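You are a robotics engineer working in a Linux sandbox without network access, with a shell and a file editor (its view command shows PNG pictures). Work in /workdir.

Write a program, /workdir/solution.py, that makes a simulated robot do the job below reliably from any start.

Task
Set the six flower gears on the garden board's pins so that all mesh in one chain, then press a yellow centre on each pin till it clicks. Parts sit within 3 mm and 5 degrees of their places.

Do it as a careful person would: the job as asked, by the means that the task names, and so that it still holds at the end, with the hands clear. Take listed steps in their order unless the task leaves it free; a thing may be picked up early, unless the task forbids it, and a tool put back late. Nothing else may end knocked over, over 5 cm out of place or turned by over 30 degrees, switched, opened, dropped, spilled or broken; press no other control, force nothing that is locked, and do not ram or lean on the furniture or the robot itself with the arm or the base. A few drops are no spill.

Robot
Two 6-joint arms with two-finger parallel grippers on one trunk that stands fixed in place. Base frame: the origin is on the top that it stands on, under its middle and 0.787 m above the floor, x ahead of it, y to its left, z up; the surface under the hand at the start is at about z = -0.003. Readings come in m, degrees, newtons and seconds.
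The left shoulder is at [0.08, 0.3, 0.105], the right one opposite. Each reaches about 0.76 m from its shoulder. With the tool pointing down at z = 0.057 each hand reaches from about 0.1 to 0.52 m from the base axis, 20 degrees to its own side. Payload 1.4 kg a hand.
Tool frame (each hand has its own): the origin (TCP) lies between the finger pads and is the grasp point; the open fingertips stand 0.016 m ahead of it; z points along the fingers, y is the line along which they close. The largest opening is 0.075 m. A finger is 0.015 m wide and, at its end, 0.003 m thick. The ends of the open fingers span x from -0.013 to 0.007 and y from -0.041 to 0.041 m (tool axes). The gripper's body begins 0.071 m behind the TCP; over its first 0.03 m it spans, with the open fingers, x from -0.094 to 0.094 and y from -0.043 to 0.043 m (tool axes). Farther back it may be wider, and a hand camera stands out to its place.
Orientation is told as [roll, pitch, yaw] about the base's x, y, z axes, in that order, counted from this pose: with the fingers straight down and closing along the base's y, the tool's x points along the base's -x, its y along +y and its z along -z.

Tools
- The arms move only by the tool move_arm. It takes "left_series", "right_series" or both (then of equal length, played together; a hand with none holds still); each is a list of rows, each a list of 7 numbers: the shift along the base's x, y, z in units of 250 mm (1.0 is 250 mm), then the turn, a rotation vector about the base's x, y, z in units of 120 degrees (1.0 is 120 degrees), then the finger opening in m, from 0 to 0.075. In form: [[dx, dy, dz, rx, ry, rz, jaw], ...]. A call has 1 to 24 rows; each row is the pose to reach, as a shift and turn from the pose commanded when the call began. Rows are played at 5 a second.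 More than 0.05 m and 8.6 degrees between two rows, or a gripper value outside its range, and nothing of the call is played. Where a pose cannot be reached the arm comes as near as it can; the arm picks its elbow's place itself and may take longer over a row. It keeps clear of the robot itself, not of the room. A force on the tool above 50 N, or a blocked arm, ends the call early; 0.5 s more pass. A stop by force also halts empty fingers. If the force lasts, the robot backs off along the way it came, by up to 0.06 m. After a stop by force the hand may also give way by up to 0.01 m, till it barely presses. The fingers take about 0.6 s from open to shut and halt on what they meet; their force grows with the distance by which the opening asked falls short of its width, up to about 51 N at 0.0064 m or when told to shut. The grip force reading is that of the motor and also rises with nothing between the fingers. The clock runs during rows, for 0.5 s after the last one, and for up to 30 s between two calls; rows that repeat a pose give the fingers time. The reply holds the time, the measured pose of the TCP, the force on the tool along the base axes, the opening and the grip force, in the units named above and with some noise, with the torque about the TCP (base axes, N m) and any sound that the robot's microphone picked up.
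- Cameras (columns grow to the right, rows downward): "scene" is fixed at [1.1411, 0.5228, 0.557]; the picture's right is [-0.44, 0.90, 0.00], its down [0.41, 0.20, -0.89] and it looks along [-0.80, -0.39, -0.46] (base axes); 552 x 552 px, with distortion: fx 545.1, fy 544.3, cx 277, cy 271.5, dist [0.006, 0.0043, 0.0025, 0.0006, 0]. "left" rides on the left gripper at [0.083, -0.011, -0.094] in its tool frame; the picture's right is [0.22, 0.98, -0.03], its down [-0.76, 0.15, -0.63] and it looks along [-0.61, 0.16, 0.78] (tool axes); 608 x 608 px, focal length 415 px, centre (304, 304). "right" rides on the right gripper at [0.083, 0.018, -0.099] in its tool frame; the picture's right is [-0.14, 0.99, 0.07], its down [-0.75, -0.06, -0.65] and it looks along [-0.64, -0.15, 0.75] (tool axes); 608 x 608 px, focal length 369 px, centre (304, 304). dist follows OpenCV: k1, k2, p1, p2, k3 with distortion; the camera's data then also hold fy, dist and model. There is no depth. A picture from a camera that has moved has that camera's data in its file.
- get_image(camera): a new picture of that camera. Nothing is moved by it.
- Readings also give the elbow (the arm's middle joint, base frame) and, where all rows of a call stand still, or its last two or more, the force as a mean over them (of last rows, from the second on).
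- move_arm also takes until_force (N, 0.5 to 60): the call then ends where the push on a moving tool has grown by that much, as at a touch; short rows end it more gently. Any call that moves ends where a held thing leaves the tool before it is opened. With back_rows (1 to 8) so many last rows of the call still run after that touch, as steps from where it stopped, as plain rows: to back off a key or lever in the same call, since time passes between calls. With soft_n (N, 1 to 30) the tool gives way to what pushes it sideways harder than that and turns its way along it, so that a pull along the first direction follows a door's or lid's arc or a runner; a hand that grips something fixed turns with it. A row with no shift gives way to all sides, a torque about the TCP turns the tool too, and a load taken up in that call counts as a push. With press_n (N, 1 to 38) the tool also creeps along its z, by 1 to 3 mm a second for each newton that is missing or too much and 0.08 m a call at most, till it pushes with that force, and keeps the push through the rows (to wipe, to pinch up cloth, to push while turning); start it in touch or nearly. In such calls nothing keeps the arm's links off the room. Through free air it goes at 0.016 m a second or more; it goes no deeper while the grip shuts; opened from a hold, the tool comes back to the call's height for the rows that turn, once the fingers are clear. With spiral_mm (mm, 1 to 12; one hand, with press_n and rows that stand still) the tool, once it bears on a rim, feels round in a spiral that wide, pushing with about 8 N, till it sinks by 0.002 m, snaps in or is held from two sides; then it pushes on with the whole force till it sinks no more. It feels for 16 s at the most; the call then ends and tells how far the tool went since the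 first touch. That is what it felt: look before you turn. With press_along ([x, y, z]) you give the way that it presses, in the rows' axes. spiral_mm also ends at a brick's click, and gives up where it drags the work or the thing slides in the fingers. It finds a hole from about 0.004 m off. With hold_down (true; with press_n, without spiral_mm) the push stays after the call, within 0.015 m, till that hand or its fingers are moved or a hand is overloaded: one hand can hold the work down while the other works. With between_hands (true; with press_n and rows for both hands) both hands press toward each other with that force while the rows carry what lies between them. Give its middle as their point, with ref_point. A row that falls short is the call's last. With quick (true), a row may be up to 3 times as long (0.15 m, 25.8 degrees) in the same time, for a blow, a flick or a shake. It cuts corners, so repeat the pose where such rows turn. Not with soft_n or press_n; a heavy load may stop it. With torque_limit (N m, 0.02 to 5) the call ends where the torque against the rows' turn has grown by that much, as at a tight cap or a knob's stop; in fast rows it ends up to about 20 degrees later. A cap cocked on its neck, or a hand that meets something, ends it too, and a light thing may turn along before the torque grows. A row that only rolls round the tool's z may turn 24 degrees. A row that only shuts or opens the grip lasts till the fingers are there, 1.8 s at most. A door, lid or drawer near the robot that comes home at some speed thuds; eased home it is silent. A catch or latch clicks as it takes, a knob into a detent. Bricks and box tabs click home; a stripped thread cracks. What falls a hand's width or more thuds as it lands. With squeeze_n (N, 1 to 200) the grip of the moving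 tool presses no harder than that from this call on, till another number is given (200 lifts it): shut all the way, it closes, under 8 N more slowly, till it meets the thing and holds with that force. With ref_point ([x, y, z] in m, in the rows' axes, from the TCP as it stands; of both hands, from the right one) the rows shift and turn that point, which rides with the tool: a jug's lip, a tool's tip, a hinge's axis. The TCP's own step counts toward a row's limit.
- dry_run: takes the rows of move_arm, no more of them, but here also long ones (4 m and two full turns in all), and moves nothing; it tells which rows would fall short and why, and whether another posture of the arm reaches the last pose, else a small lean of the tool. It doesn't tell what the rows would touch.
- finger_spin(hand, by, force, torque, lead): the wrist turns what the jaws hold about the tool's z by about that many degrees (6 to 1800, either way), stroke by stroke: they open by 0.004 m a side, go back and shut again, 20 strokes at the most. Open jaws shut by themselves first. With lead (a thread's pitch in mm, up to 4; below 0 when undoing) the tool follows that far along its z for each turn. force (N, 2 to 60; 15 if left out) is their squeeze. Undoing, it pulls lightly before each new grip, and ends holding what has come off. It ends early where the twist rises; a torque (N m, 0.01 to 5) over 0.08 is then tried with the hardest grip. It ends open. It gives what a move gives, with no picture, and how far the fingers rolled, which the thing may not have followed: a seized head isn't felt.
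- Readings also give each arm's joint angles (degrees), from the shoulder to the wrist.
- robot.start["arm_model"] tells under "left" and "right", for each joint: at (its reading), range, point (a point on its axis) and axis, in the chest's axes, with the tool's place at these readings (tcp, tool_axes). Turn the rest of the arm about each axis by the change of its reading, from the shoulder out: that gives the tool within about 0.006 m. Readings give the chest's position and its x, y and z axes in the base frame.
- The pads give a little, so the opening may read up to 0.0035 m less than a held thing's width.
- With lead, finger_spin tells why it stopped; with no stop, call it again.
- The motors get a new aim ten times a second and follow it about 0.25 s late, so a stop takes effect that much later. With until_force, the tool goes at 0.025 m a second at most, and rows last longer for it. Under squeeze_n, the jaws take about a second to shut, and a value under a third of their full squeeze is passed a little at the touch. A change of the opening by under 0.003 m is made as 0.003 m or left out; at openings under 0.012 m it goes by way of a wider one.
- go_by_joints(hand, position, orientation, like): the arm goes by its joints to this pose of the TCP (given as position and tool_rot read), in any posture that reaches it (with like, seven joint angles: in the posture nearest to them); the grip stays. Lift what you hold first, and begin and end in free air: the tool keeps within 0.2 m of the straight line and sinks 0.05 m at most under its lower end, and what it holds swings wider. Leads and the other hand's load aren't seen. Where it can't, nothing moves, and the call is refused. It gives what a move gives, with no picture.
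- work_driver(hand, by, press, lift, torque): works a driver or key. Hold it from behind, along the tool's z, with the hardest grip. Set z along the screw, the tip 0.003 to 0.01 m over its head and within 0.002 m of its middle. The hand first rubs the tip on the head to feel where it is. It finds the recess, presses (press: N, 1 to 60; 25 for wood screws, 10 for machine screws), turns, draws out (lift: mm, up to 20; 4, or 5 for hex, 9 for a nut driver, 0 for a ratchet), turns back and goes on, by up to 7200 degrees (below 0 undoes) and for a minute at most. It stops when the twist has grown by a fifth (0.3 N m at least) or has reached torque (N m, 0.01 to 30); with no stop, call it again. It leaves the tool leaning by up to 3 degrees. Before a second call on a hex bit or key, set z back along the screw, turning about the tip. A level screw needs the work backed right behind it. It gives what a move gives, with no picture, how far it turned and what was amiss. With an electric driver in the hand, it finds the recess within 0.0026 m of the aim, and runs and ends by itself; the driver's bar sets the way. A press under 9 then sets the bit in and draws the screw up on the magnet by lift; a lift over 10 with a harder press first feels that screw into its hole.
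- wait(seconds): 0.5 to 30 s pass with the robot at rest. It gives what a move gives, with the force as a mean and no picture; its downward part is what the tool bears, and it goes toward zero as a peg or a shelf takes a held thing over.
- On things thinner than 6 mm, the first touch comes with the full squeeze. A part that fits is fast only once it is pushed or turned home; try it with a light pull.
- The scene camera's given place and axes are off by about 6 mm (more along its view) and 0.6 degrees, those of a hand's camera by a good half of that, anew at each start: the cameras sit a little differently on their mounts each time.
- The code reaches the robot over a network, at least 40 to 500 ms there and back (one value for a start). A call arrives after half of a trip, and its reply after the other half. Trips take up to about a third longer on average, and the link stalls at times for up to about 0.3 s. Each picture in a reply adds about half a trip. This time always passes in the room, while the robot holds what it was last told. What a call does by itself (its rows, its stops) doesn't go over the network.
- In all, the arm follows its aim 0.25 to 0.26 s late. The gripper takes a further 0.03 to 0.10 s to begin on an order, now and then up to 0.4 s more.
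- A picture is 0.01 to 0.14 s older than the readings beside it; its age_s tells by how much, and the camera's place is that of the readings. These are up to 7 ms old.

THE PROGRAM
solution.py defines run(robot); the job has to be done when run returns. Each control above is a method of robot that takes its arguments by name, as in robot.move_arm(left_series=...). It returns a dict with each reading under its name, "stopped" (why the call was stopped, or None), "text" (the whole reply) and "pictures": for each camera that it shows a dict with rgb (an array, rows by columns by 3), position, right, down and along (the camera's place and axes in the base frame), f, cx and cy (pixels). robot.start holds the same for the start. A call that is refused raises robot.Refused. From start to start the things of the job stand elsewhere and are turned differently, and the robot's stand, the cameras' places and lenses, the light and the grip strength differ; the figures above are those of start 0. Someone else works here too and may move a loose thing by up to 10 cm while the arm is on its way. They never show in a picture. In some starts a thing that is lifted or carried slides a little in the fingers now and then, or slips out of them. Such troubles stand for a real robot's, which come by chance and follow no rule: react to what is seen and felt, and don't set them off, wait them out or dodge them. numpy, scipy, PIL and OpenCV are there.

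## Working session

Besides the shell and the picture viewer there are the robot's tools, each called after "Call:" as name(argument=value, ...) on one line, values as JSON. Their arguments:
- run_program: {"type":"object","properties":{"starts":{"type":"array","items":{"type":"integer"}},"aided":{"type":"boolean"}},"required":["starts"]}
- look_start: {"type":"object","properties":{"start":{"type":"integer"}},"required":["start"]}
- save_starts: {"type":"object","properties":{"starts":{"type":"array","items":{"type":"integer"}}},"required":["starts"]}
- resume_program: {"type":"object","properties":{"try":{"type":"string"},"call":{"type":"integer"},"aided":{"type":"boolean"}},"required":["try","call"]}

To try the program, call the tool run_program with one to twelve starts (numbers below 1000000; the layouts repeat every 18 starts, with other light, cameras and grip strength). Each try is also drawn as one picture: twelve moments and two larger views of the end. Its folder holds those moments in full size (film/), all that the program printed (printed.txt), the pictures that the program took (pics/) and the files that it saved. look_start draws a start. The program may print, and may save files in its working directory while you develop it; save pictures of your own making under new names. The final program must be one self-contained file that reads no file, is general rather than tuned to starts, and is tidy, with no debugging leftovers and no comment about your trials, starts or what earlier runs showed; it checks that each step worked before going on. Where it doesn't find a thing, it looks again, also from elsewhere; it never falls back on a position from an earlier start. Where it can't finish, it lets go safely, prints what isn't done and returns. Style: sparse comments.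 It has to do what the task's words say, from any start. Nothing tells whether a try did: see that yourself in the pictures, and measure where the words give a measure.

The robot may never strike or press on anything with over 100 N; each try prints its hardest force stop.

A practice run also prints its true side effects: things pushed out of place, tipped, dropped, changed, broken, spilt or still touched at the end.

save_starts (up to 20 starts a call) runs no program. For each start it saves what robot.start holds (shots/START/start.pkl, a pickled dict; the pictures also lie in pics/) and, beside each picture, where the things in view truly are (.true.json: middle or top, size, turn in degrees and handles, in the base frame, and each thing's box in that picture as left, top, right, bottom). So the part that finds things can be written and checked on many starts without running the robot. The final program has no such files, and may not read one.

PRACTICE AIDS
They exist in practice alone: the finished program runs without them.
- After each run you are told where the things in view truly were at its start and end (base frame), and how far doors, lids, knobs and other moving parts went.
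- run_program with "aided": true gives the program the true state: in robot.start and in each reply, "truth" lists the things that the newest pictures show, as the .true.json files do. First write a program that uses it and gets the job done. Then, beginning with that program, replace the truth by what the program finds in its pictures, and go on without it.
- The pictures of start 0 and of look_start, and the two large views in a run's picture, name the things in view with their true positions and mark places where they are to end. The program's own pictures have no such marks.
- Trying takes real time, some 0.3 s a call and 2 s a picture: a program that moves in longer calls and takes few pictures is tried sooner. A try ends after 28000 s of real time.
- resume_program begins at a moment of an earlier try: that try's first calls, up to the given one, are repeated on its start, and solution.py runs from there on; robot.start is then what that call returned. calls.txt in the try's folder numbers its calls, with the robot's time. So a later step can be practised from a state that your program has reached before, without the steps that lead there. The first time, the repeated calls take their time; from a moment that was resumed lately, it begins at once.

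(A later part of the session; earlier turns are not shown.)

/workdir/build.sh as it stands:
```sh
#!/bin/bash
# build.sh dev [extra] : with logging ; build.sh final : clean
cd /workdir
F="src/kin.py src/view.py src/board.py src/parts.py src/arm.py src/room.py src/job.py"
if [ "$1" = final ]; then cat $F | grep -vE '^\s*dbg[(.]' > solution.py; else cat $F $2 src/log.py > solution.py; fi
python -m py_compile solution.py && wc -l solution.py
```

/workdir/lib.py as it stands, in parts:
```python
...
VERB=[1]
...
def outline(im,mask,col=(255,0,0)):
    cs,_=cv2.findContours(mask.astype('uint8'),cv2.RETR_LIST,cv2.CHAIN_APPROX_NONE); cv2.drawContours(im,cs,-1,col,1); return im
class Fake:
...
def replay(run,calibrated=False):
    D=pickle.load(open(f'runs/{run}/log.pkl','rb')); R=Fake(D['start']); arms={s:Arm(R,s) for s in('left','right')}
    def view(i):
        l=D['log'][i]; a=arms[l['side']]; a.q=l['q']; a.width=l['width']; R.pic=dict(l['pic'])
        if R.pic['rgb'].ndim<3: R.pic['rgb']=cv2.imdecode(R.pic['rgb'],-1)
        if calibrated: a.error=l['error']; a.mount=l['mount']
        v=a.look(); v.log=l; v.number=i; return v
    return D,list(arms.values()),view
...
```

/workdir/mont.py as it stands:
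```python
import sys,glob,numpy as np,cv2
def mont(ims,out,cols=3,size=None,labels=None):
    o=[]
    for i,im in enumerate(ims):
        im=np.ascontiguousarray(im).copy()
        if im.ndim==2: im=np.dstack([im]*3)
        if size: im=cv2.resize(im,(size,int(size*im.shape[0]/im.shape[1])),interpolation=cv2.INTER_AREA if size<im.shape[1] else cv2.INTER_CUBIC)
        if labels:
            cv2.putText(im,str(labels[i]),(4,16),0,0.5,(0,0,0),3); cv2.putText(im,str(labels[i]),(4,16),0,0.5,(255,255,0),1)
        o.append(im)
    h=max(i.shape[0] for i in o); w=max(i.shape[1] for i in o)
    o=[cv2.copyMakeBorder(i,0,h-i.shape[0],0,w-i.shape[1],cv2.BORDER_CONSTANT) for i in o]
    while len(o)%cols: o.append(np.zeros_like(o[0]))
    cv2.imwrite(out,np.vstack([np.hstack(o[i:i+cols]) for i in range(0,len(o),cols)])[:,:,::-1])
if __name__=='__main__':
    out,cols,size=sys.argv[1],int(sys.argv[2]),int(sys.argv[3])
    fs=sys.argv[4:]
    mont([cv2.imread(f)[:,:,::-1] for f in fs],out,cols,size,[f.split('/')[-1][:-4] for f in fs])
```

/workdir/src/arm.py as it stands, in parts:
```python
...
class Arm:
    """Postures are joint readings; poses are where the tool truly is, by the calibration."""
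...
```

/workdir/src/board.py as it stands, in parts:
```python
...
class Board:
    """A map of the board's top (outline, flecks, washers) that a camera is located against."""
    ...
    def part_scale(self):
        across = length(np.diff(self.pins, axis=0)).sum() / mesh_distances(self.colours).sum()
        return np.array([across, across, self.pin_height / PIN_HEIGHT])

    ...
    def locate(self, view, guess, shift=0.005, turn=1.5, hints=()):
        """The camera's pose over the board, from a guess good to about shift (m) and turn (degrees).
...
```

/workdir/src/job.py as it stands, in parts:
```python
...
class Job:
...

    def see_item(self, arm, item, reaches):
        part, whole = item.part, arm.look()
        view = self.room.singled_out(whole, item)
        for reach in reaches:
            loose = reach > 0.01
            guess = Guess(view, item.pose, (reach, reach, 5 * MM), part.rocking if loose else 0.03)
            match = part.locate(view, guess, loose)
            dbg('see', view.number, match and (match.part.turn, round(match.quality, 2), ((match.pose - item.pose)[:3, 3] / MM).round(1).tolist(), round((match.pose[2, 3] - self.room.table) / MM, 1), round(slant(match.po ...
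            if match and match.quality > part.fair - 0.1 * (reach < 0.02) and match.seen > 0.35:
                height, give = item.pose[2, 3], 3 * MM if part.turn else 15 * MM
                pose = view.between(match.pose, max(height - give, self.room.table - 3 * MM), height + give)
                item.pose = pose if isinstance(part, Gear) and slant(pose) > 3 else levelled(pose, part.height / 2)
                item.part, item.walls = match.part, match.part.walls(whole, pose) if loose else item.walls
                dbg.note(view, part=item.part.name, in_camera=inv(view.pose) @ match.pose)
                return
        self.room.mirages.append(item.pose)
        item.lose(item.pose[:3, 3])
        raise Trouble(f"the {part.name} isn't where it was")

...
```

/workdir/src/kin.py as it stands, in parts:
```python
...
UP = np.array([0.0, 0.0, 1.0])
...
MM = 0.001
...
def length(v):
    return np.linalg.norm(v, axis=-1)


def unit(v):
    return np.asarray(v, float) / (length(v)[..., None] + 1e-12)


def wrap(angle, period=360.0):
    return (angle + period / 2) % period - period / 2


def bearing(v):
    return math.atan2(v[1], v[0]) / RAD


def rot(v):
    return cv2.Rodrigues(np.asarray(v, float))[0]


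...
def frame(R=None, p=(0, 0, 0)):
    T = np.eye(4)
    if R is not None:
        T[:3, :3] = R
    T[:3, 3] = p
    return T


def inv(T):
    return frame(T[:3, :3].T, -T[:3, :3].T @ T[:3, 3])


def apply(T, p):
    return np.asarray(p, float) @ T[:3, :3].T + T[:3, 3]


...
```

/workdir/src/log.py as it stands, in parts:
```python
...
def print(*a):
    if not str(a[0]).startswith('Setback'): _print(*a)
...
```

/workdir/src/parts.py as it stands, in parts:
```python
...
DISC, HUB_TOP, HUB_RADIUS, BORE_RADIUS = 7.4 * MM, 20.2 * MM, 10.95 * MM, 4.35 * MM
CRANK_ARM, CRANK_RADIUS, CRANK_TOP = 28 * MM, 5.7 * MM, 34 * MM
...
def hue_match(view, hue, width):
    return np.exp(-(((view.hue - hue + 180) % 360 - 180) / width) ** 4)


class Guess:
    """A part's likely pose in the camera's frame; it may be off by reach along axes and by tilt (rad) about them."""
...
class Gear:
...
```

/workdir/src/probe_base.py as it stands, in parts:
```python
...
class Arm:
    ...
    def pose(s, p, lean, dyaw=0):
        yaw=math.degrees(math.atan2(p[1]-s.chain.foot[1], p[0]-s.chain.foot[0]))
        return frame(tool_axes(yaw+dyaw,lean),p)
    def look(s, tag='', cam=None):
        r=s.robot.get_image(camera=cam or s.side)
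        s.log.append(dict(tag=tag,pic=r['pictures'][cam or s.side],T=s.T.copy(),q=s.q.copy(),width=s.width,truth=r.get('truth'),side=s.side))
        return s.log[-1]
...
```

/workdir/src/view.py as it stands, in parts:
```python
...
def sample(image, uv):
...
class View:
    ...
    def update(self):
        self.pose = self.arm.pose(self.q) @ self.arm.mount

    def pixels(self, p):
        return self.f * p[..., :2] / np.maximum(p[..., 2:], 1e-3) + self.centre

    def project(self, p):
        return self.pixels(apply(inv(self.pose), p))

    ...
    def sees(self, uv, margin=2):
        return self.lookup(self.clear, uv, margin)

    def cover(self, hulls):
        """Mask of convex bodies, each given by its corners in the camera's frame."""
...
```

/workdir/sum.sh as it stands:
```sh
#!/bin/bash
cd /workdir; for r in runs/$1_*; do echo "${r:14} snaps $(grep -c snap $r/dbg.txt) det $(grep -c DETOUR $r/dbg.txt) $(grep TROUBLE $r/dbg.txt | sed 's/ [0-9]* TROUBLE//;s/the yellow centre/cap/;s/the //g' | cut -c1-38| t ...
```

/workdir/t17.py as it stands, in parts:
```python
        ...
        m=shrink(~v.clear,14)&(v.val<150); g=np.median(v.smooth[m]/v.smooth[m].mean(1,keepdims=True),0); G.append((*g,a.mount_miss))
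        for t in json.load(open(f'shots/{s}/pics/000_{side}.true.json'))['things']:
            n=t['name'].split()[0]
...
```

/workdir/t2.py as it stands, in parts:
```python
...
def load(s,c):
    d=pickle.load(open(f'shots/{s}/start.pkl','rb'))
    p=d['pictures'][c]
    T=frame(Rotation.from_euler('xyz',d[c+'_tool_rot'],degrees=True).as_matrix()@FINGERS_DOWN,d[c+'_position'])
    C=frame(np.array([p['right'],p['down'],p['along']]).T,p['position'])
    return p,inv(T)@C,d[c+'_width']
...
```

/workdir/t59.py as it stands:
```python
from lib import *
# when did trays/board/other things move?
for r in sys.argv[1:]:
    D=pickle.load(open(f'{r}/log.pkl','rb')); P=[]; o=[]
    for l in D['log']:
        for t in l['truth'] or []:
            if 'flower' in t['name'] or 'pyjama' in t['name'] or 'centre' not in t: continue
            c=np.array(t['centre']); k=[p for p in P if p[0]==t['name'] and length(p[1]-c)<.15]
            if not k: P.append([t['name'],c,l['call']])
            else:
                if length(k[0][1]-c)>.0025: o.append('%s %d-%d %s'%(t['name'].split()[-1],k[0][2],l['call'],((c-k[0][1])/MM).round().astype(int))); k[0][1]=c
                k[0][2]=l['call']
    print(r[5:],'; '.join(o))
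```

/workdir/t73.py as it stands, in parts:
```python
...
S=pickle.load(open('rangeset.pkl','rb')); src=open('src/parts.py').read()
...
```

```bash
cd /workdir && cat src/parts.py
```

```text
# ---------------------------------------------------------------- gears and centres

MODULE = 5 * MM
DISC, HUB_TOP, HUB_RADIUS, BORE_RADIUS = 7.4 * MM, 20.2 * MM, 10.95 * MM, 4.35 * MM
CRANK_ARM, CRANK_RADIUS, CRANK_TOP = 28 * MM, 5.7 * MM, 34 * MM
TOOTH = np.array([[-6.25, 3.0], [0.0, 3.2], [4.0, 1.1]]) * MM
STRIPE = np.array([12.2, -1.3, 1.35]) * MM
CAP_RADIUS, CAP_WALL, CAP_TOP = 10.5 * MM, 10 * MM, 17 * MM
GEARS = {"white": (8, None), "blue": (10, 213), "pink": (11, 326), "orange": (12, 22), "purple": (14, 270),
         "red": (16, 355)}
CRANKED = "red"
# The tilts at which a fallen centre comes to rest, and by how much one grip tips it back.
RIGHTING = {86: 71, 126: 40, 180: 88}
STRIPE_EDGE, TOP_EDGE, OUTLINE, HUB_EDGE, BORE_EDGE = range(5)


def hue_match(view, hue, width):
    return np.exp(-(((view.hue - hue + 180) % 360 - 180) / width) ** 4)


class Guess:
    """A part's likely pose in the camera's frame; it may be off by reach along axes and by tilt (rad) about them."""

    def __init__(self, view, pose, reach, tilt, axes=np.eye(3)):
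        self.pose, self.axes = inv(view.pose) @ pose, view.pose[:3, :3].T @ axes
        self.reach, self.tilt = np.array(reach), tilt
        self.pixels_per_mm = view.f[0] * MM / length(self.pose[:3, 3])

    def shifts(self, step, most=1.0):
        spans = np.minimum(self.reach[:2], most)
        return box(*[np.linspace(-s, s, 2 * math.ceil(s / step) + 1) for s in spans], (0,)) @ self.axes.T

    def misfit(self, pose):
        tilt = self.pose[:3, :2] @ (pose[:3, 2] @ self.pose[:3, 1::-1] * [-1, 1])
        return np.r_[(pose - self.pose)[:3, 3] @ self.axes / self.reach, tilt @ self.axes / self.tilt]


class Gear:
    fair, rocking, tip_gap, turn, lying = 0.5, 0.18, 3.5 * MM, 0, False

    def __init__(self, colour, scale):
        self.name, self.scale = colour + " gear", scale
        self.teeth, self.hue = GEARS[colour]
        self.crank = colour == CRANKED
        self.step = 2 * math.pi / self.teeth
        pitch = self.teeth * MODULE / 2
        self.radius, self.height = (pitch + TOOTH[2, 0]) * scale[0], HUB_TOP * scale[2]
        self.grip_width, self.grip_floor, self.seat_height = 2 * HUB_RADIUS * scale[0], DISC * scale[2], 1.5 * MM
        self.opening = self.grip_width + 16 * MM
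        flank = TOOTH + [pitch, 0]
        self.outline = self.around(np.vstack([flank * [1, -1], flank[::-1]]))
        self.posts = [cylinder(HUB_RADIUS, DISC, HUB_TOP) * scale]
        if self.crank:
            self.posts.append(cylinder(CRANK_RADIUS, DISC, CRANK_TOP, CRANK_ARM) * scale)

        middle, half = (pitch + STRIPE[1] + STRIPE[0]) / 2, (pitch + STRIPE[1] - STRIPE[0]) / 2
        a = np.arange(0, 360, 30) * RAD
        stripe = self.around(np.c_[middle + half * np.cos(a), STRIPE[2] * np.sin(a)], DISC)
        stripe_way = self.around(np.c_[-half * np.sin(a), STRIPE[2] * np.cos(a)])
        side = np.roll(self.outline, -1, 0) - self.outline
        tip = np.arange(len(side)) % 6 == 2
        rim = np.vstack([(self.outline + t * side)[m] for t, m in ((0.3, ~tip), (0.7, ~tip), (0.5, tip))])
        rim_way = np.vstack([side[~tip], side[~tip], side[tip]])
        ring, ring_way = circle(24), circle(24, math.pi / 2)
        groups = [(stripe, stripe_way, STRIPE_EDGE), (rim + UP * DISC * scale, rim_way, TOP_EDGE),
                  (rim, rim_way, OUTLINE), ((ring * HUB_RADIUS + UP * HUB_TOP) * scale, ring_way, HUB_EDGE),
                  ((ring * BORE_RADIUS + UP * (HUB_TOP - MM)) * scale, ring_way, BORE_EDGE)]
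        self.edge = np.vstack([g[0] for g in groups])
        self.way = np.vstack([g[1] / np.linalg.norm(g[1], axis=1, keepdims=True) for g in groups])
        self.group = np.concatenate([[g[2]] * len(g[0]) for g in groups])

        between = np.array([math.cos(self.step / 2), math.sin(self.step / 2)])
        self.probes = [self.around([[middle + k * half, 0] for k in (-0.5, 0.1, 0.65)], DISC),
                       self.around([[pitch + 2 * MM, 0]], DISC),
                       self.around([between * (pitch + MM), [pitch + 8 * MM, 0]], DISC),
                       (circle(5) * 2 * MM + UP * (HUB_TOP - MM)) * scale]

    def around(self, xy, z=0.0):
        return np.vstack([flat3(xy, z) @ rot(UP * k * self.step).T for k in range(self.teeth)]) * self.scale

    def hulls(self):
        return [cylinder(self.radius * 1.02, 0, self.grip_floor)] + self.posts

    def colour(self, view):
        if self.hue is None:
            low = view.smooth.min(2)
            return np.clip(np.log((low + 10) / blur(low + 10, 25)) * 3, 0, 1) * np.clip(2.5 - 7 * view.sat, 0, 1)
        floor = {22: 0.4, 355: 0.35}.get(self.hue, 0.15)
        return hue_match(view, self.hue, 17 if floor > 0.2 else 26) * np.clip((view.sat - floor) / 0.25, 0, 1)

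    def walls(self, view, pose):
        return []

    def stripes(self, view):
        """An image in which the petals' stripes are bright."""
        r, g, b = cv2.split(np.log(view.smooth + 25))
        return 4 * ((r + g) / 2 - b) if self.hue is None else {213: r, 22: b}.get(self.hue, g)

    def search(self, view, guess, tilts):
        """Likely poses near the guess, by a template's score."""
        size = guess.pixels_per_mm
        stripes, colour, shade = self.stripes(view), blur(self.colour(view), 0.8 * size), np.log(view.val + 10)
        ridge = np.clip((blur(stripes, 0.9 * size) - blur(stripes, 2.5 * size)) / 0.12, -1, 1)
        hole = np.clip((blur(shade, 5 * size) - blur(shade, 1.5 * size)) / 0.2, -1, 1)
        maps = [m * view.clear for m in (ridge, 0.5 * colour - 0.25, 0.25 - 0.5 * colour, 0.2 * hole)]

        def best(centre, spins, shifts):
            R = np.array([centre[:3, :3] @ rot(UP * s) for s in spins])
            score = 0
            for image, points in zip(maps, self.probes):
                p = (points @ R.transpose(0, 2, 1) + centre[:3, 3]).astype(np.float32)
                score = score + sample(image, view.pixels(p[:, None] + shifts[:, None].astype(np.float32))).mean(2)
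            i, j = np.unravel_index(score.argmax(), score.shape)
            return score[i, j], frame(R[i], centre[:3, 3] + shifts[j])

        spins = (np.arange(8) - 4) / 8 * self.step
        found = [best(guess.pose, spins, guess.shifts(1.6 * MM))]
        for tilt in tilts:
            level, reach = (found[0][1], 6 * MM) if length(tilt) < 0.3 else (guess.pose, 16 * MM)
            found.append(best(level @ frame(rot(tilt), UP * self.radius * length(tilt)),
                              spins, guess.shifts(1.6 * MM, reach)))
        found.sort(key=lambda f: -f[0])
        return [best(p, spins[1:] / 4, guess.shifts(0.7 * MM, 1.4 * MM))[1] for _, p in found[:3]]

    def turn_to_crank(self, view, pose):
        wood = hue_match(view, 38, 24) * (view.sat > 0.2) * view.clear
        post = np.array([[CRANK_ARM, 0, z] for z in np.linspace(DISC + 2 * MM, CRANK_TOP, 9)]) * self.scale
        side = unit(np.cross(pose[:3, 2], pose[:3, 3])) * CRANK_RADIUS * self.scale[0]
        lanes = np.array([-1.5, -0.6, 0, 0.6, 1.5])[:, None, None] * side
        weights = np.outer([-3, 2, 2, 2, -3], np.linspace(2, 0.3, 9))
        options = [pose @ frame(rot(UP * k * self.step)) for k in range(self.teeth)]
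        return max(options, key=lambda p: (sample(wood, view.pixels(apply(p, post) + lanes)) * weights).sum())

    def refine(self, view, start, guess):
        stripes, colour, size, x = self.stripes(view), self.colour(view), guess.pixels_per_mm, np.zeros(11)
        for reach, noise in ((max(3, 2 * size), 1.0), (max(2.5, 1.2 * size), 0.6), (2, 0.4), (2, 0.4)):
            pose = nudged(start, x)
            uv, n = view.normals(apply(pose, self.edge), -self.way @ pose[:3, :3].T)
            body = np.zeros(view.clear.shape, np.uint8)
            for z in np.linspace(0, self.grip_floor, 9):
                cv2.fillPoly(body, [np.round(view.pixels(apply(pose, self.outline + UP * z))).astype(np.int32)], 1)
            posts = [grow(view.cover([apply(pose, p)]), 2) for p in self.posts]
            use = view.sees(uv) & ((self.group >= HUB_EDGE) | ~view.lookup(posts[0], uv))
            use &= (self.group != OUTLINE) | ~view.lookup(body > 0, uv + 2 * n)
            if self.crank:
                use &= ~view.lookup(posts[1], uv)
            if use.mean() < 0.25 or use[self.group == STRIPE_EDGE].mean() < 0.1:
                return None
            uv, n, group, points = uv[use], n[use], self.group[use], self.edge[use]
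            steps = np.arange(-reach, reach + 0.1, 0.25)
            line, half = uv[:, None] + steps[:, None] * n[:, None], 0.8 * n[:, None]
            inner, outer = sample(view.smooth, line - half), sample(view.smooth, line + half)
            response = np.linalg.norm(inner - outer, axis=2) / (inner.mean((1, 2)) + 20)[:, None]
            for kind, image in ((STRIPE_EDGE, stripes), (BORE_EDGE, -view.val),
                                (OUTLINE, colour if self.hue else None)):
                if image is not None:
                    rows = group == kind
                    fall = sample(image, (line - half)[rows]) - sample(image, (line + half)[rows])
                    response[rows] = fall if kind == STRIPE_EDGE and not self.hue else response[rows] * (fall > 0)
            offset, height = peak(response, steps)
            good = (height > 0.06) & (np.abs(offset) < reach - 0.4)
            edge = uv + offset[:, None] * n
            sigma = noise * np.array([1, 1.5, 2, 1.5, 1.5])[group]

            def residuals(y):
                moved = nudged(start, y)
                miss = ((view.pixels(apply(moved, points)) - edge) * n).sum(1) + y[6:][group]
                return (miss / sigma)[good], np.r_[guess.misfit(moved), y[6:] / 0.3]

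            x, _ = fit(residuals, x, 3)
        close = np.zeros(len(good), bool)
        close[good] = np.abs(residuals(x)[0] * sigma[good]) < 0.45 + 0.12 * size
        quality = (close[group == STRIPE_EDGE].mean() + close[group != STRIPE_EDGE].mean()) / 2
        return Record(part=self, pose=view.pose @ nudged(start, x), quality=quality, seen=use.mean())

    def locate(self, view, guess, loose=0):
        """The gear's match near the guess, or None; it may lie on a rim if loose is 1, on anything if it is 2."""
        slope = 5.5 * MM / self.radius
        on_rim = np.vstack([circle(8) * slope, circle(4) * slope / 2])
        steep = np.vstack([circle(9) * 0.35, circle(12) * 0.55])
        best = None
        for options in ([], on_rim, steep)[:1 + loose]:
            for pose in self.search(view, guess, options):
                if self.crank and loose:
                    pose = self.turn_to_crank(view, pose)
                found = self.refine(view, pose, guess)
                if found and (best is None or found.quality > best.quality):
                    best = found
            if best and best.quality > 0.7:
                break
        return best


class Cap:
    """A centre in one of the ways it can rest: turn is its tilt from upright, the dome going toward x."""
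    name, crank = "yellow centre", False
    fair, rocking, tip_gap = 0.55, 0.01, 2 * MM

    def __init__(self, scale, turn=0, forms=None):
        self.turn, self.lying, self.forms = turn, 0 < turn < 180, forms or [self]
        self.radius, self.tall = CAP_RADIUS * scale[0], CAP_TOP * scale[2]
        self.grip_width, self.grip_floor, self.seat_height = 2 * self.radius, 0.0, 22.5 * MM * scale[2]
        dome = [(CAP_RADIUS * math.cos(a), CAP_WALL + (CAP_TOP - CAP_WALL) * math.sin(a))
                for a in np.linspace(0, 1.5, 10)]
        self.shape = np.vstack([circle(48) * r + UP * z for r, z in [(CAP_RADIUS, 0.0)] + dome]) * scale
        self.body = self.resting(turn)
        self.skin = apply(self.body, self.shape)
        self.opening, self.height = self.grip_width + 12 * MM, self.skin[:, 2].max()
        if not turn:
            self.forms += [Cap(scale, other, self.forms) for other in RIGHTING]

    def resting(self, turn):
        R = rot([0, turn * RAD, 0])
        return frame(R, flat3(-R[:, 2] * self.tall / 2, -(self.shape @ R[2]).min()))

    def hulls(self):
        return [self.skin[::3]]

    def colour(self, view):
        return hue_match(view, 50, 20) * view.sat

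    def walls(self, view, pose):
        """Bearings from the centre to straight edges that run close by it, such as a tray's rim."""
        view, shade, out = copy(view), np.log(view.smooth + 20), circle(72)[:, None, None]
        view.hide([apply(inv(view.pose) @ pose, self.skin)])
        lines = pose[:3, 3] + MM * (5 * UP + out * np.arange(9, 22)[:, None, None]
                                    + np.cross(UP, out) * np.arange(-27, 28, 3)[:, None])
        inner, outer = (view.project(lines + side * MM * out) for side in (-1.2, 1.2))
        seen = view.sees(inner) & view.sees(outer)
        step = np.ma.array(sample(shade, outer) - sample(shade, inner), mask=np.stack([~seen] * 3, -1))
        strength = (length(np.ma.median(step, axis=2).filled(0)) * (seen.sum(2) > 7)).max(1)
        strongest = np.max([np.roll(strength, k) for k in range(-10, 11)], axis=0)
        return (5 * np.flatnonzero((strength == strongest) & (strength > 0.3))).tolist()

    def edges(self, view, pose):
        """Points on the outline, and their pixels and normals."""
        uv = view.pixels(apply(pose, self.skin))
        hull = cv2.convexHull(uv.astype(np.float32), returnPoints=False)[:, 0]
        hull = np.r_[hull, hull[0]]
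        way = np.r_[0, np.cumsum(length(np.diff(uv[hull], axis=0)))]
        points = np.array([np.interp(np.arange(48) * way[-1] / 48, way, c) for c in self.skin[hull].T]).T
        return points, *view.normals(apply(pose, points),
                                     unit(np.roll(points, -1, 0) - np.roll(points, 1, 0)) @ pose[:3, :3].T)

    def search(self, view, guess, colour):
        _, uv, n = self.edges(view, guess.pose)
        shifts, middle = guess.shifts(MM), apply(guess.pose, UP * self.height / 2)
        zoom = middle[2] / (middle + shifts)[:, 2, None, None]
        uv = view.pixels(middle + shifts)[:, None] + (uv - view.pixels(middle)) * zoom
        gap = (0.6 + 0.6 * guess.pixels_per_mm) * n
        across, along = (length(sample(view.smooth, uv - g) - sample(view.smooth, uv + g))
                         for g in (gap, gap[:, ::-1] * [1, -1]))
        contrast = np.clip(5 * (sample(colour, uv - gap) - sample(colour, uv + gap)), -1, 1)
        score = (contrast + (across - along) / (across + along + 8)) * view.sees(uv)
        return frame(None, shifts[score.sum(1).argmax()]) @ guess.pose

    def refine(self, view, guess, colour, holes):
        start, size, x = self.search(view, guess, colour), guess.pixels_per_mm, np.zeros(6)
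        for span in (2 + size, 2 + size / 2, 2):
            points, uv, n = self.edges(view, nudged(start, x))
            steps = np.arange(-span, span + 0.1, 0.25)
            line, half = uv[:, None] + steps[:, None] * n[:, None], 0.8 * n[:, None]
            fall = sample(colour, line - 4 * half) - sample(colour, line + 4 * half)
            across, along = (length(sample(view.smooth, line - h) - sample(view.smooth, line + h))
                             for h in (half, half[..., ::-1] * [1, -1]))
            if self.turn:
                # The chamfer round the open end is a strong edge too, but the colour goes on beyond it.
                across += 180 * (sample(colour, line - half) - sample(colour, line + half))
            offset, height = peak(np.maximum(across - along, 0) * np.clip(0.6 + 3 * fall, 0, 1), steps)
            use = view.sees(uv)
            good = use & (height > 2) & (np.abs(offset) < span - 0.4)
            if good.sum() < 10:
                return None
            edge = uv + offset[:, None] * n

            def residuals(y):
                miss = ((view.pixels(apply(nudged(start, y), points)) - edge) * n).sum(1)
                return miss[good] / 0.7, np.r_[guess.misfit(nudged(start, y)), y[5] / (0.2 if self.lying else 1e-3)]

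            x, _ = fit(residuals, x, 3)
        close = np.zeros(len(good))
        close[good] = np.exp(-(residuals(x)[0] * 0.7 / (0.7 + 0.12 * size)) ** 2)
        filled = np.clip(sample(colour, 0.5 * (uv + uv.mean(0)))[use].mean() / 0.4, 0, 1)
        body = nudged(start, x) @ self.body
        bore_shows = unit(body[:3, 3]) @ body[:3, 2]
        if bore_shows > 0.3:
            filled *= np.interp(sample(holes, view.pixels(apply(body, circle(6) * 2 * MM))).mean(),
                                (0.15, 0.4), (0.6, 1.1))
        elif bore_shows < 0.1:
            inside = np.vstack([uv + share * (uv.mean(0) - uv) for share in (0.5, 0.7, 0.9)])
            filled *= np.interp((sample(holes, inside) * view.sees(inside)).max(), (0.35, 0.5), (1, 0.6))
        return Record(part=self, pose=view.pose @ nudged(start, x), quality=filled * close[use].mean(), seen=use.mean())

    def locate(self, view, guess, loose=0):
        """The match of a centre near the guess, or None; a loose one may lie any way up."""
        filled = cv2.morphologyEx(view.val, cv2.MORPH_CLOSE, np.ones((2 * int(4.5 * guess.pixels_per_mm) + 3,) * 2))
        images = self.colour(view), 1 - (view.val + 5) / (filled + 5)
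        first = self.refine(view, guess, *images)
        if not (loose and first and first.quality > 0.15):
            return first
        reach = (8 * MM, 8 * MM, 3 * MM)
        others = [form.refine(view, Guess(view, first.pose @ frame(spin(yaw)), reach, self.rocking), *images)
                  for form in self.forms for yaw in (range(0, 360, 30) if form.lying else (0,))]

        def trust(match):
            return 1 if match is first else match.seen * (1 if match.part is self else min(match.quality + 0.1, 0.9))

        return max(filter(None, [first] + others), key=lambda match: match.quality * trust(match))
```

```bash
cd /workdir && ./build.sh dev
```

```text
2185 solution.py
```

Call:
run_program(starts=[244,242], aided=true)

```text
start 244: the program ran to its end; ended at 611 s after 316 calls; force stops 0; side effects: none; picture: runs/043_start244/film.png
truly, at the start (base frame, m): garden board middle [0.449, 0.168, 0.023], turned -171.0 degrees; red flower gear middle [0.269, -0.2, 0.016], turned -58.0 degrees; blue flower gear middle [0.381, -0.091, 0.01], turned -3.0 degrees; orange flower gear middle [0.381, -0.206, 0.01], turned 17.0 degrees; white flower gear middle [0.479, 0.328, 0.014], turned 110.0 degrees; pink flower gear middle [0.358, 0.526, 0.01], turned 130.0 degrees; purple flower gear middle [0.482, 0.476, 0.01], turned 85.0 degrees; flower centre middle [0.351, 0.429, 0.008], turned 97.0 degrees; flower centre middle [0.422, 0.389, 0.008], turned -27.0 degrees; flower centre middle [0.299, 0.385, 0.008], turned 116.0 degrees; flower centre middle [0.344, -0.136, 0.008], turned 157.0 degrees; flower centre middle [0.258, -0.127, 0.008], turned 150.0 degrees; flower centre middle [0.253, -0.048, 0.008], turned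 160.0 degrees; activity tray middle [0.423, 0.448, 0.0], turned -103.0 degrees; activity tray middle [0.318, -0.164, 0.0], turned -98.0 degrees; purple pyjama top middle [0.381, -0.576, -0.003], its own corners (two of the hem, then the upper outer ends) [[0.156, -0.352, -0.004], [0.094, -0.711, -0.003], [0.46, -0.868, -0.003], [0.553, -0.327, -0.003]], the middle of its top edge [0.602, -0.614, -0.004], 100% lying open
truly, at the end (base frame, m): garden board middle [0.449, 0.168, 0.023], turned -171.0 degrees; red flower gear middle [0.269, -0.2, 0.016], turned -58.0 degrees; blue flower gear middle [0.494, 0.187, 0.029], turned 98.0 degrees; orange flower gear middle [0.461, 0.145, 0.029], turned 57.0 degrees; white flower gear middle [0.421, 0.174, 0.029], turned 118.0 degrees; pink flower gear middle [0.388, 0.141, 0.029], turned 73.0 degrees; purple flower gear middle [0.345, 0.184, 0.029], turned 41.0 degrees; flower centre middle [0.351, 0.429, 0.008], turned 97.0 degrees; flower centre middle [0.422, 0.389, 0.008], turned -27.0 degrees; flower centre middle [0.299, 0.385, 0.008], turned 116.0 degrees; flower centre middle [0.344, -0.136, 0.008], turned 157.0 degrees; flower centre middle [0.258, -0.127, 0.008], turned 150.0 degrees; flower centre middle [0.253, -0.048, 0.008], turned 160.0 degrees; activity tray middle [0.423, 0.448, 0.0], turned -103.0 degrees; purple pyjama top middle [0.381, -0.576, -0.003], its own corners (two of the hem, then the upper outer ends) [[0.156, -0.352, -0.004], [0.094, -0.711, -0.003], [0.46, -0.868, -0.003], [0.553, -0.327, -0.003]], the middle of its top edge [0.602, -0.614, -0.004], 100% lying open; activity tray middle [0.318, -0.164, 0.0], turned -98.0 degrees
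Not done: 1 of the gears are not on their pins.
Not done: 6 of the centres are not on their pins.

start 242: the program ran to its end; ended at 555 s after 338 calls; force stops 0; side effects: none; picture: runs/043_start242/film.png
truly, at the start (base frame, m): garden board middle [0.457, 0.129, 0.025], turned 173.0 degrees; red flower gear middle [0.594, 0.526, 0.019], turned -140.0 degrees; blue flower gear middle [0.471, -0.135, 0.012], turned 23.0 degrees; orange flower gear middle [0.428, -0.244, 0.012], turned -25.0 degrees; white flower gear middle [0.576, 0.432, 0.012], turned 131.0 degrees; pink flower gear middle [0.45, 0.533, 0.012], turned -178.0 degrees; purple flower gear middle [0.307, -0.22, 0.012], turned 86.0 degrees; flower centre middle [0.494, 0.387, 0.011], turned 28.0 degrees; flower centre middle [0.531, 0.362, 0.011], turned -38.0 degrees; flower centre middle [0.474, 0.433, 0.011], turned 155.0 degrees; flower centre middle [0.414, -0.127, 0.011], turned -43.0 degrees; flower centre middle [0.406, -0.072, 0.011], turned 38.0 degrees; flower centre middle [0.317, -0.16, 0.011], turned -140.0 degrees; activity tray middle [0.37, -0.175, 0.004], turned -99.0 degrees; activity tray middle [0.511, 0.458, 0.004], turned -99.0 degrees; shampoo bottle middle [0.224, 0.122, 0.083], turned -28.0 degrees
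truly, at the end (base frame, m): garden board middle [0.457, 0.129, 0.025], turned 173.0 degrees; red flower gear middle [0.548, 0.089, 0.037], turned -176.0 degrees; blue flower gear middle [0.504, 0.135, 0.031], turned 70.0 degrees; orange flower gear middle [0.461, 0.104, 0.031], turned 21.0 degrees; white flower gear middle [0.431, 0.143, 0.031], turned 131.0 degrees; pink flower gear middle [0.39, 0.121, 0.031], turned 166.0 degrees; purple flower gear middle [0.362, 0.174, 0.031], turned 145.0 degrees; flower centre middle [0.362, 0.174, 0.05], turned -9.0 degrees; flower centre middle [0.431, 0.142, 0.05], turned -76.0 degrees; flower centre middle [0.548, 0.089, 0.05], turned 117.0 degrees; flower centre middle [0.461, 0.104, 0.05], turned -18.0 degrees; flower centre middle [0.505, 0.135, 0.05], turned 121.0 degrees; flower centre middle [0.391, 0.12, 0.05], turned -115.0 degrees; purple pyjama top middle [0.436, -0.559, 0.0], its own corners (two of the hem, then the upper outer ends) [[0.216, -0.331, -0.001], [0.147, -0.69, 0.0], [0.509, -0.853, 0.0], [0.613, -0.314, 0.0]], the middle of its top edge [0.656, -0.602, -0.001], 100% lying open; activity tray middle [0.511, 0.459, 0.004], turned -99.0 degrees; shampoo bottle middle [0.224, 0.122, 0.083], turned -28.0 degrees
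```

```bash
cd /workdir && cp final_v4.py solution.py; ls runs | tail -2; ./sum.sh 043; grep -A2 "plan red" runs/043_start244/dbg.txt | cut -c1-170 | head -50
```

```text
043_start242
043_start244
242 snaps 6 det 0 
244 snaps 0 det 0 192 red gear doesn't lie still;203 red gear doesn't lie still;214 red gear doesn't lie still;225 red gear doesn't lie still;236 red gear doesn't lie still;247 red gear doesn't lie still;258 red gear doesn't lie still;269 red gear doesn't lie still;280 red gear doesn't lie still;291 red gear doesn't lie still;302 red gear doesn't lie still;313 red gear doesn't lie still;
182 330 plan red gear 0 ('left', 25, 0, 14) 36 2 
184 338 see 73 (0, (0.87), [1.3, -3.2, 3.4], (7.5), 0.1, [])
184 338 plan red gear 0 ('left', 25, 15, 12) 40 2 
186 342 see 74 (0, (0.86), [-0.1, 0.3, 0.1], (7.5), 0.0, [])
186 342 plan red gear 0 ('left', 25, 0, 13) 36 2 
188 346 see 75 (0, (0.87), [2.1, 0.8, -0.2], (7.3), 0.1, [])
188 346 plan red gear 0 ('left', 25, -15, 10) 39 2 
190 350 see 76 (0, (0.9), [0.1, -0.2, -0.6], (6.8), 0.1, [])
190 350 plan red gear 0 ('left', 25, 15, 12) 40 2 
192 354 see 77 (0, (0.84), [-1.8, -0.7, 0.7], (7.5), 0.0, [])
192 354 TROUBLE the red gear doesn't lie still
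193 357 plan red gear 0 ('left', 25, 0, 13) 36 2 
195 360 see 78 (0, (0.87), [1.7, 0.6, -0.4], (7.1), 0.1, [])
195 360 plan red gear 0 ('left', 25, -15, 10) 39 2 
197 364 see 79 (0, (0.87), [-0.2, 0.2, 0.7], (7.8), 0.1, [])
197 364 plan red gear 0 ('left', 25, 15, 12) 40 2 
199 368 see 80 (0, (0.88), [-1.5, -1.0, -0.1], (7.7), 0.1, [])
199 368 plan red gear 0 ('left', 25, 0, 13) 36 2 
201 372 see 81 (0, (0.86), [1.7, 0.8, -0.1], (7.5), 0.1, [])
201 372 plan red gear 0 ('left', 25, -15, 10) 39 2 
203 376 see 82 (0, (0.88), [-0.4, 0.0, -0.4], (7.1), 0.1, [])
203 376 TROUBLE the red gear doesn't lie still
204 379 plan red gear 0 ('left', 25, 15, 12) 40 2 
206 382 see 83 (0, (0.86), [-1.6, -1.0, 0.2], (7.4), 0.1, [])
206 382 plan red gear 0 ('left', 25, 0, 13) 36 2 
208 386 see 84 (0, (0.88), [1.8, 1.1, -0.1], (7.2), 0.2, [])
208 386 plan red gear 0 ('left', 25, -15, 10) 39 2 
210 390 see 85 (0, (0.87), [-0.1, -0.2, 0.2], (7.4), 0.1, [])
210 390 plan red gear 0 ('left', 25, 15, 12) 40 2 
212 395 see 86 (0, (0.84), [-1.7, -0.8, -0.0], (7.3), 0.1, [])
212 395 plan red gear 0 ('left', 25, 0, 13) 36 2 
214 399 see 87 (0, (0.86), [1.0, 0.7, -0.4], (7.0), 0.1, [])
214 399 TROUBLE the red gear doesn't lie still
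215 401 plan red gear 0 ('left', 25, -15, 10) 39 2 
217 404 see 88 (0, (0.88), [-0.4, -0.3, -0.7], (6.3), 0.1, [])
217 404 plan red gear 0 ('left', 25, 15, 12) 40 2 
219 408 see 89 (0, (0.87), [-0.9, -0.5, 0.8], (7.1), 0.1, [])
219 408 plan red gear 0 ('left', 25, 30, 9) 41 2 
221 411 see 90 (0, (0.84), [0.4, 0.5, -0.5], (6.7), 0.1, [])
221 411 plan red gear 0 ('left', 25, 0, 13) 36 2 
223 415 see 91 (0, (0.85), [1.8, 0.6, 0.6], (7.3), 0.2, [])
223 415 plan red gear 0 ('left', 25, -15, 10) 39 2 
225 419 see 92 (0, (0.88), [-0.4, 0.1, 0.1], (7.3), 0.1, [])
225 419 TROUBLE the red gear doesn't lie still
226 421 plan red gear 0 ('left', 25, 15, 12) 40 2 
228 424 see 93 (0, (0.85), [-1.7, -0.9, -0.3], (7.1), 0.0, [])
228 424 plan red gear 0 ('left', 25, 0, 13) 36 2 
230 428 see 94 (0, (0.86), [2.1, 0.8, 0.2], (7.3), 0.0, [])
230 428 plan red gear 0 ('left', 25, -15, 10) 39 2 
232 432 see 95 (0, (0.88), [-0.5, -0.2, -0.1], (7.2), 0.0, [])
```

```bash
cd /workdir && cat > t87.py <<'E'
from lib import *
r=sys.argv[1]; D,arms,view=replay(r,True); b=Board(frame(),1); vars(b).update(D['board']); g=Gear('red',b.part_scale())
ims=[];labs=[]
for i in map(int,sys.argv[2:]):
    v=view(i); P=v.log['in_camera']; im=v.rgb; c=v.pixels(P[:3,3]).astype(int)
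    outline(im,v.cover([apply(P,g.posts[1])]),(0,255,0)); outline(im,~v.clear,(0,0,255))
    ims.append(cv2.resize(cv2.getRectSubPix(im,(280,280),(float(c[0]),float(c[1]))),(380,380))); labs.append(f"{i} {bearing((v.pose@P)[:,0]):.0f}")
mont(ims,'v/a.png',3,None,labs)
E
python t87.py 043_start244 73 74 75 76 77 90
```

```text
(no output)
```

View /workdir/v/a.png

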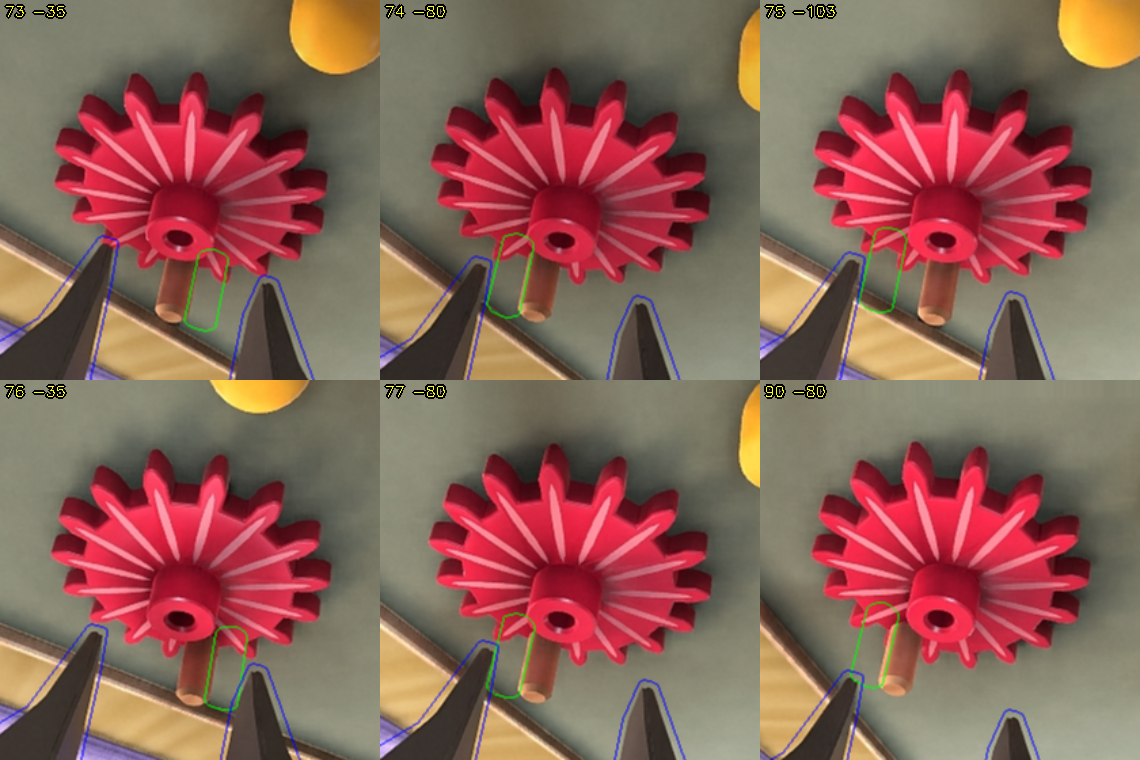

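```bash
cd /workdir && ls runs/*/log.pkl | wc -l && cat > t88.py <<'E'
from lib import *
VERB[0]=0; S=[]
for f in sorted(glob.glob('runs/0[2-4]*/log.pkl')):
    r=f.split('/')[1]
    try: D,arms,view=replay(r,True)
    except Exception as e: print(r,e); continue
    if not D.get('board'): continue
    b=Board(frame(),1); vars(b).update(D['board'])
    try: sc=b.part_scale()
    except Exception: continue
    n=0
    for i,l in enumerate(D['log']):
        if l.get('part')=='red gear' and l.get('in_camera') is not None and l.get('truth') and ('see_item' in l['tag'] or l['tag'].endswith('pick')):
            t=[t for t in l['truth'] if t['name'].startswith('red flower')]
            if t and n<5:
                v=view(i); n+=1
                S.append(dict(r=r,i=i,pic=l['pic'],pose=v.pose,clear=np.packbits(v.clear),P=l['in_camera'],scale=sc,yaw=t[0]['yaw'],tilt=t[0]['tilt'],held=l['held']))
pickle.dump(S[:len(S)//2],open('crank0.pkl','wb')); pickle.dump(S[len(S)//2:],open('crank1.pkl','wb')); print(len(S),len({s['r'] for s in S}))
E
time python t88.py
```

```text
19
8 2
real	0m0.572s
user	0m0.503s
sys	0m0.182s
```

```bash
cd /workdir; ls runs/*/log.pkl | cut -d/ -f2 | tr '\n' ' '; ls -d runs/*/pics | wc -l; ls shots/*/start.pkl | wc -l
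cat > t88.py <<'E'
from lib import *
VERB[0]=0; S=[]; part=int(sys.argv[1])
def add(name,v,pic,t):
    s=t['size'][0]/0.088; g=Gear('red',np.array([s,s,t['size'][2]/0.034]))
    c=np.array(t['centre'])-UP*t['size'][2]/2; d=length(c-v.pose[:3,3])
    if t['tilt']>1 or d>0.45 or not v.sees(v.project(c),30): return
    m=g.locate(v,Guess(v,frame(None,c),(0.03,0.03,0.01),0.1),0)
    if not m or m.quality<0.45: return
    P=min((m.pose@frame(rot(UP*k*g.step)) for k in range(16)),key=lambda p:abs(wrap(bearing(p[:,0])-t['yaw'])))
    if abs(wrap(bearing(P[:,0])-t['yaw']))>8: return
    pic=dict(pic); pic['rgb']=cv2.imencode('.jpg',v.rgb,[cv2.IMWRITE_JPEG_QUALITY,97,cv2.IMWRITE_JPEG_SAMPLING_FACTOR,cv2.IMWRITE_JPEG_SAMPLING_FACTOR_444])[1]
    S.append(dict(name=name,pic=pic,clear=np.packbits(v.clear),P=inv(v.pose)@P,scale=g.scale,d=d,q=m.quality))
if part==0:
  for f in sorted(glob.glob('shots/*/start.pkl')):
    st=pickle.load(open(f,'rb')); R=Fake(st)
    for side in ('left','right'):
        t=[t for t in __import__('json').load(open(f[:-9]+f'pics/000_{side}.true.json'))['things'] if t['name'].startswith('red flower') and 'centre' in t]
        if t:
            a=Arm(R,side); R.pic=st['pictures'][side]; add(f[6:-10]+side[0],a.look(),R.pic,t[0])
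else:
  for f in sorted(glob.glob('runs/0[1-4]*/log.pkl')):
    r=f.split('/')[1]
    try: D,arms,view=replay(r,r>'02')
    except Exception as e: continue
    n=0
    for i,l in enumerate(D['log']):
        t=[t for t in l.get('truth') or [] if t['name'].startswith('red flower') and 'centre' in t]
        if t and not l.get('held') and i<82:
            try: add(f'{r} {i}',view(i),l['pic'],t[0])
            except KeyError: pass
pickle.dump(S,open(f'crank{part}.pkl','wb')); print(len(S),np.histogram([s['d'] for s in S],[0,0.15,0.2,0.25,0.3,0.5])[0])
E
time (python t88.py 0 & python t88.py 1; wait)
```

```text
005_start2 010_start0 010_start13 010_start9 011_start1 011_start8 012_start19 012_start22 012_start23 012_start26 012_start29 012_start33 013_start0 013_start4 015_start0 015_start4 030_start1 043_start242 043_start244 3
98
27 [ 0 11  2  2 12]
36 [ 0  0 12 10 14]
real	0m10.018s
user	0m17.674s
sys	0m1.045s
```

```bash
cd /workdir && cat > t89.py <<'E'
from lib import *
S=pickle.load(open('crank0.pkl','rb'))+pickle.load(open('crank1.pkl','rb')); rng=np.random.default_rng(0)
def feats(self,view,pose):
    own=np.median(wrap(view.hue[view.cover([apply(pose,self.posts[0])])]))
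    woods=[hue_match(view,38,24)*(view.sat>0.2)*view.clear, hue_match(view,own+32,20)*(view.sat>0.2)*view.clear]
    post = np.array([[CRANK_ARM, 0, z] for z in np.linspace(DISC + 2 * MM, CRANK_TOP, 9)]) * self.scale
    side = unit(np.cross(pose[:3, 2], pose[:3, 3])) * CRANK_RADIUS * self.scale[0]
    lanes = np.array([-1.5, -0.6, 0, 0.6, 1.5])[:, None, None] * side
    weights = np.outer([-3, 2, 2, 2, -3], np.linspace(2, 0.3, 9))/62
    F=[]
    for k in range(16):
        p=pose@frame(rot(UP*k*self.step)); uv=view.pixels(apply(p,post)+lanes)
        c=np.log(sample(view.smooth,uv)+25)
        rough=length(np.diff(c,axis=1)).mean(1)
        step=np.minimum(length(c[[0,4]]-c[[1,3]]),0.5).mean(1).min()
        F.append([(sample(w,uv)*weights).sum() for w in woods]+[(step-rough[1:4].mean())*view.sees(uv).mean()])
        if k==0: h=np.median(wrap(sample(view.hue,uv[1:4])))
    return np.array(F),own,h
out=[];H=[]
for s in S:
    rgb=cv2.imdecode(s['pic']['rgb'],-1)
    for aug in range(5):
        gain=np.exp(rng.normal(0,0.07,3)) if aug else 1
        v=View(dict(s['pic'],rgb=np.clip(rgb*gain,0,255).astype('uint8'))); v.clear=np.unpackbits(s['clear'])[:v.clear.size].reshape(v.clear.shape)>0
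        F,own,h=feats(Gear('red',s['scale']),v,s['P']); out.append(F)
        if not aug: H.append((own,h))
F=np.array(out); H=np.array(H); print('gear hue',np.percentile(H[:,0],[0,10,50,90,100]),'crank',np.percentile(H[:,1],[0,10,50,90,100]),'diff',np.percentile(H[:,1]-H[:,0],[0,10,50,90,100]))
for w in ([1,0,0],[0,1,0],[0,0,1],[0,1,1],[0,1,2]):
    sc=F@w; m=sc[:,0]-sc[:,1:].max(1); print(w,'wrong',(m[::5]<=0).sum(),(m<=0).sum(),len(m),np.percentile(m,[2,10,50]),[S[i]['name'] for i in np.flatnonzero(m[::5]<=0)][:6])
E
python t89.py
```

```text
gear hue [-14.01 -10.58  -3.97   5.79  13.25] crank [-13.28  12.9   26.47  33.99  38.49] diff [ 0.73 21.62 27.89 37.68 41.21]
[1, 0, 0] wrong 13 48 315 [-0.58 -0.04  0.49] ['63l', '71l', '011_start1 9', '043_start244 15', '043_start244 73', '043_start244 74']
[0, 1, 0] wrong 3 20 315 [-0.03  0.1   0.64] ['71l', '011_start1 9', '043_start244 15']
[0, 0, 1] wrong 9 45 315 [-0.21 -0.05  0.15] ['71l', '9l', '011_start1 9', '013_start4 14', '013_start4 15', '015_start4 14']
[0, 1, 1] wrong 3 17 315 [-0.22  0.26  0.88] ['71l', '011_start1 9', '043_start244 15']
[0, 1, 2] wrong 3 15 315 [-0.42  0.31  1.05] ['71l', '011_start1 9', '043_start244 15']
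```

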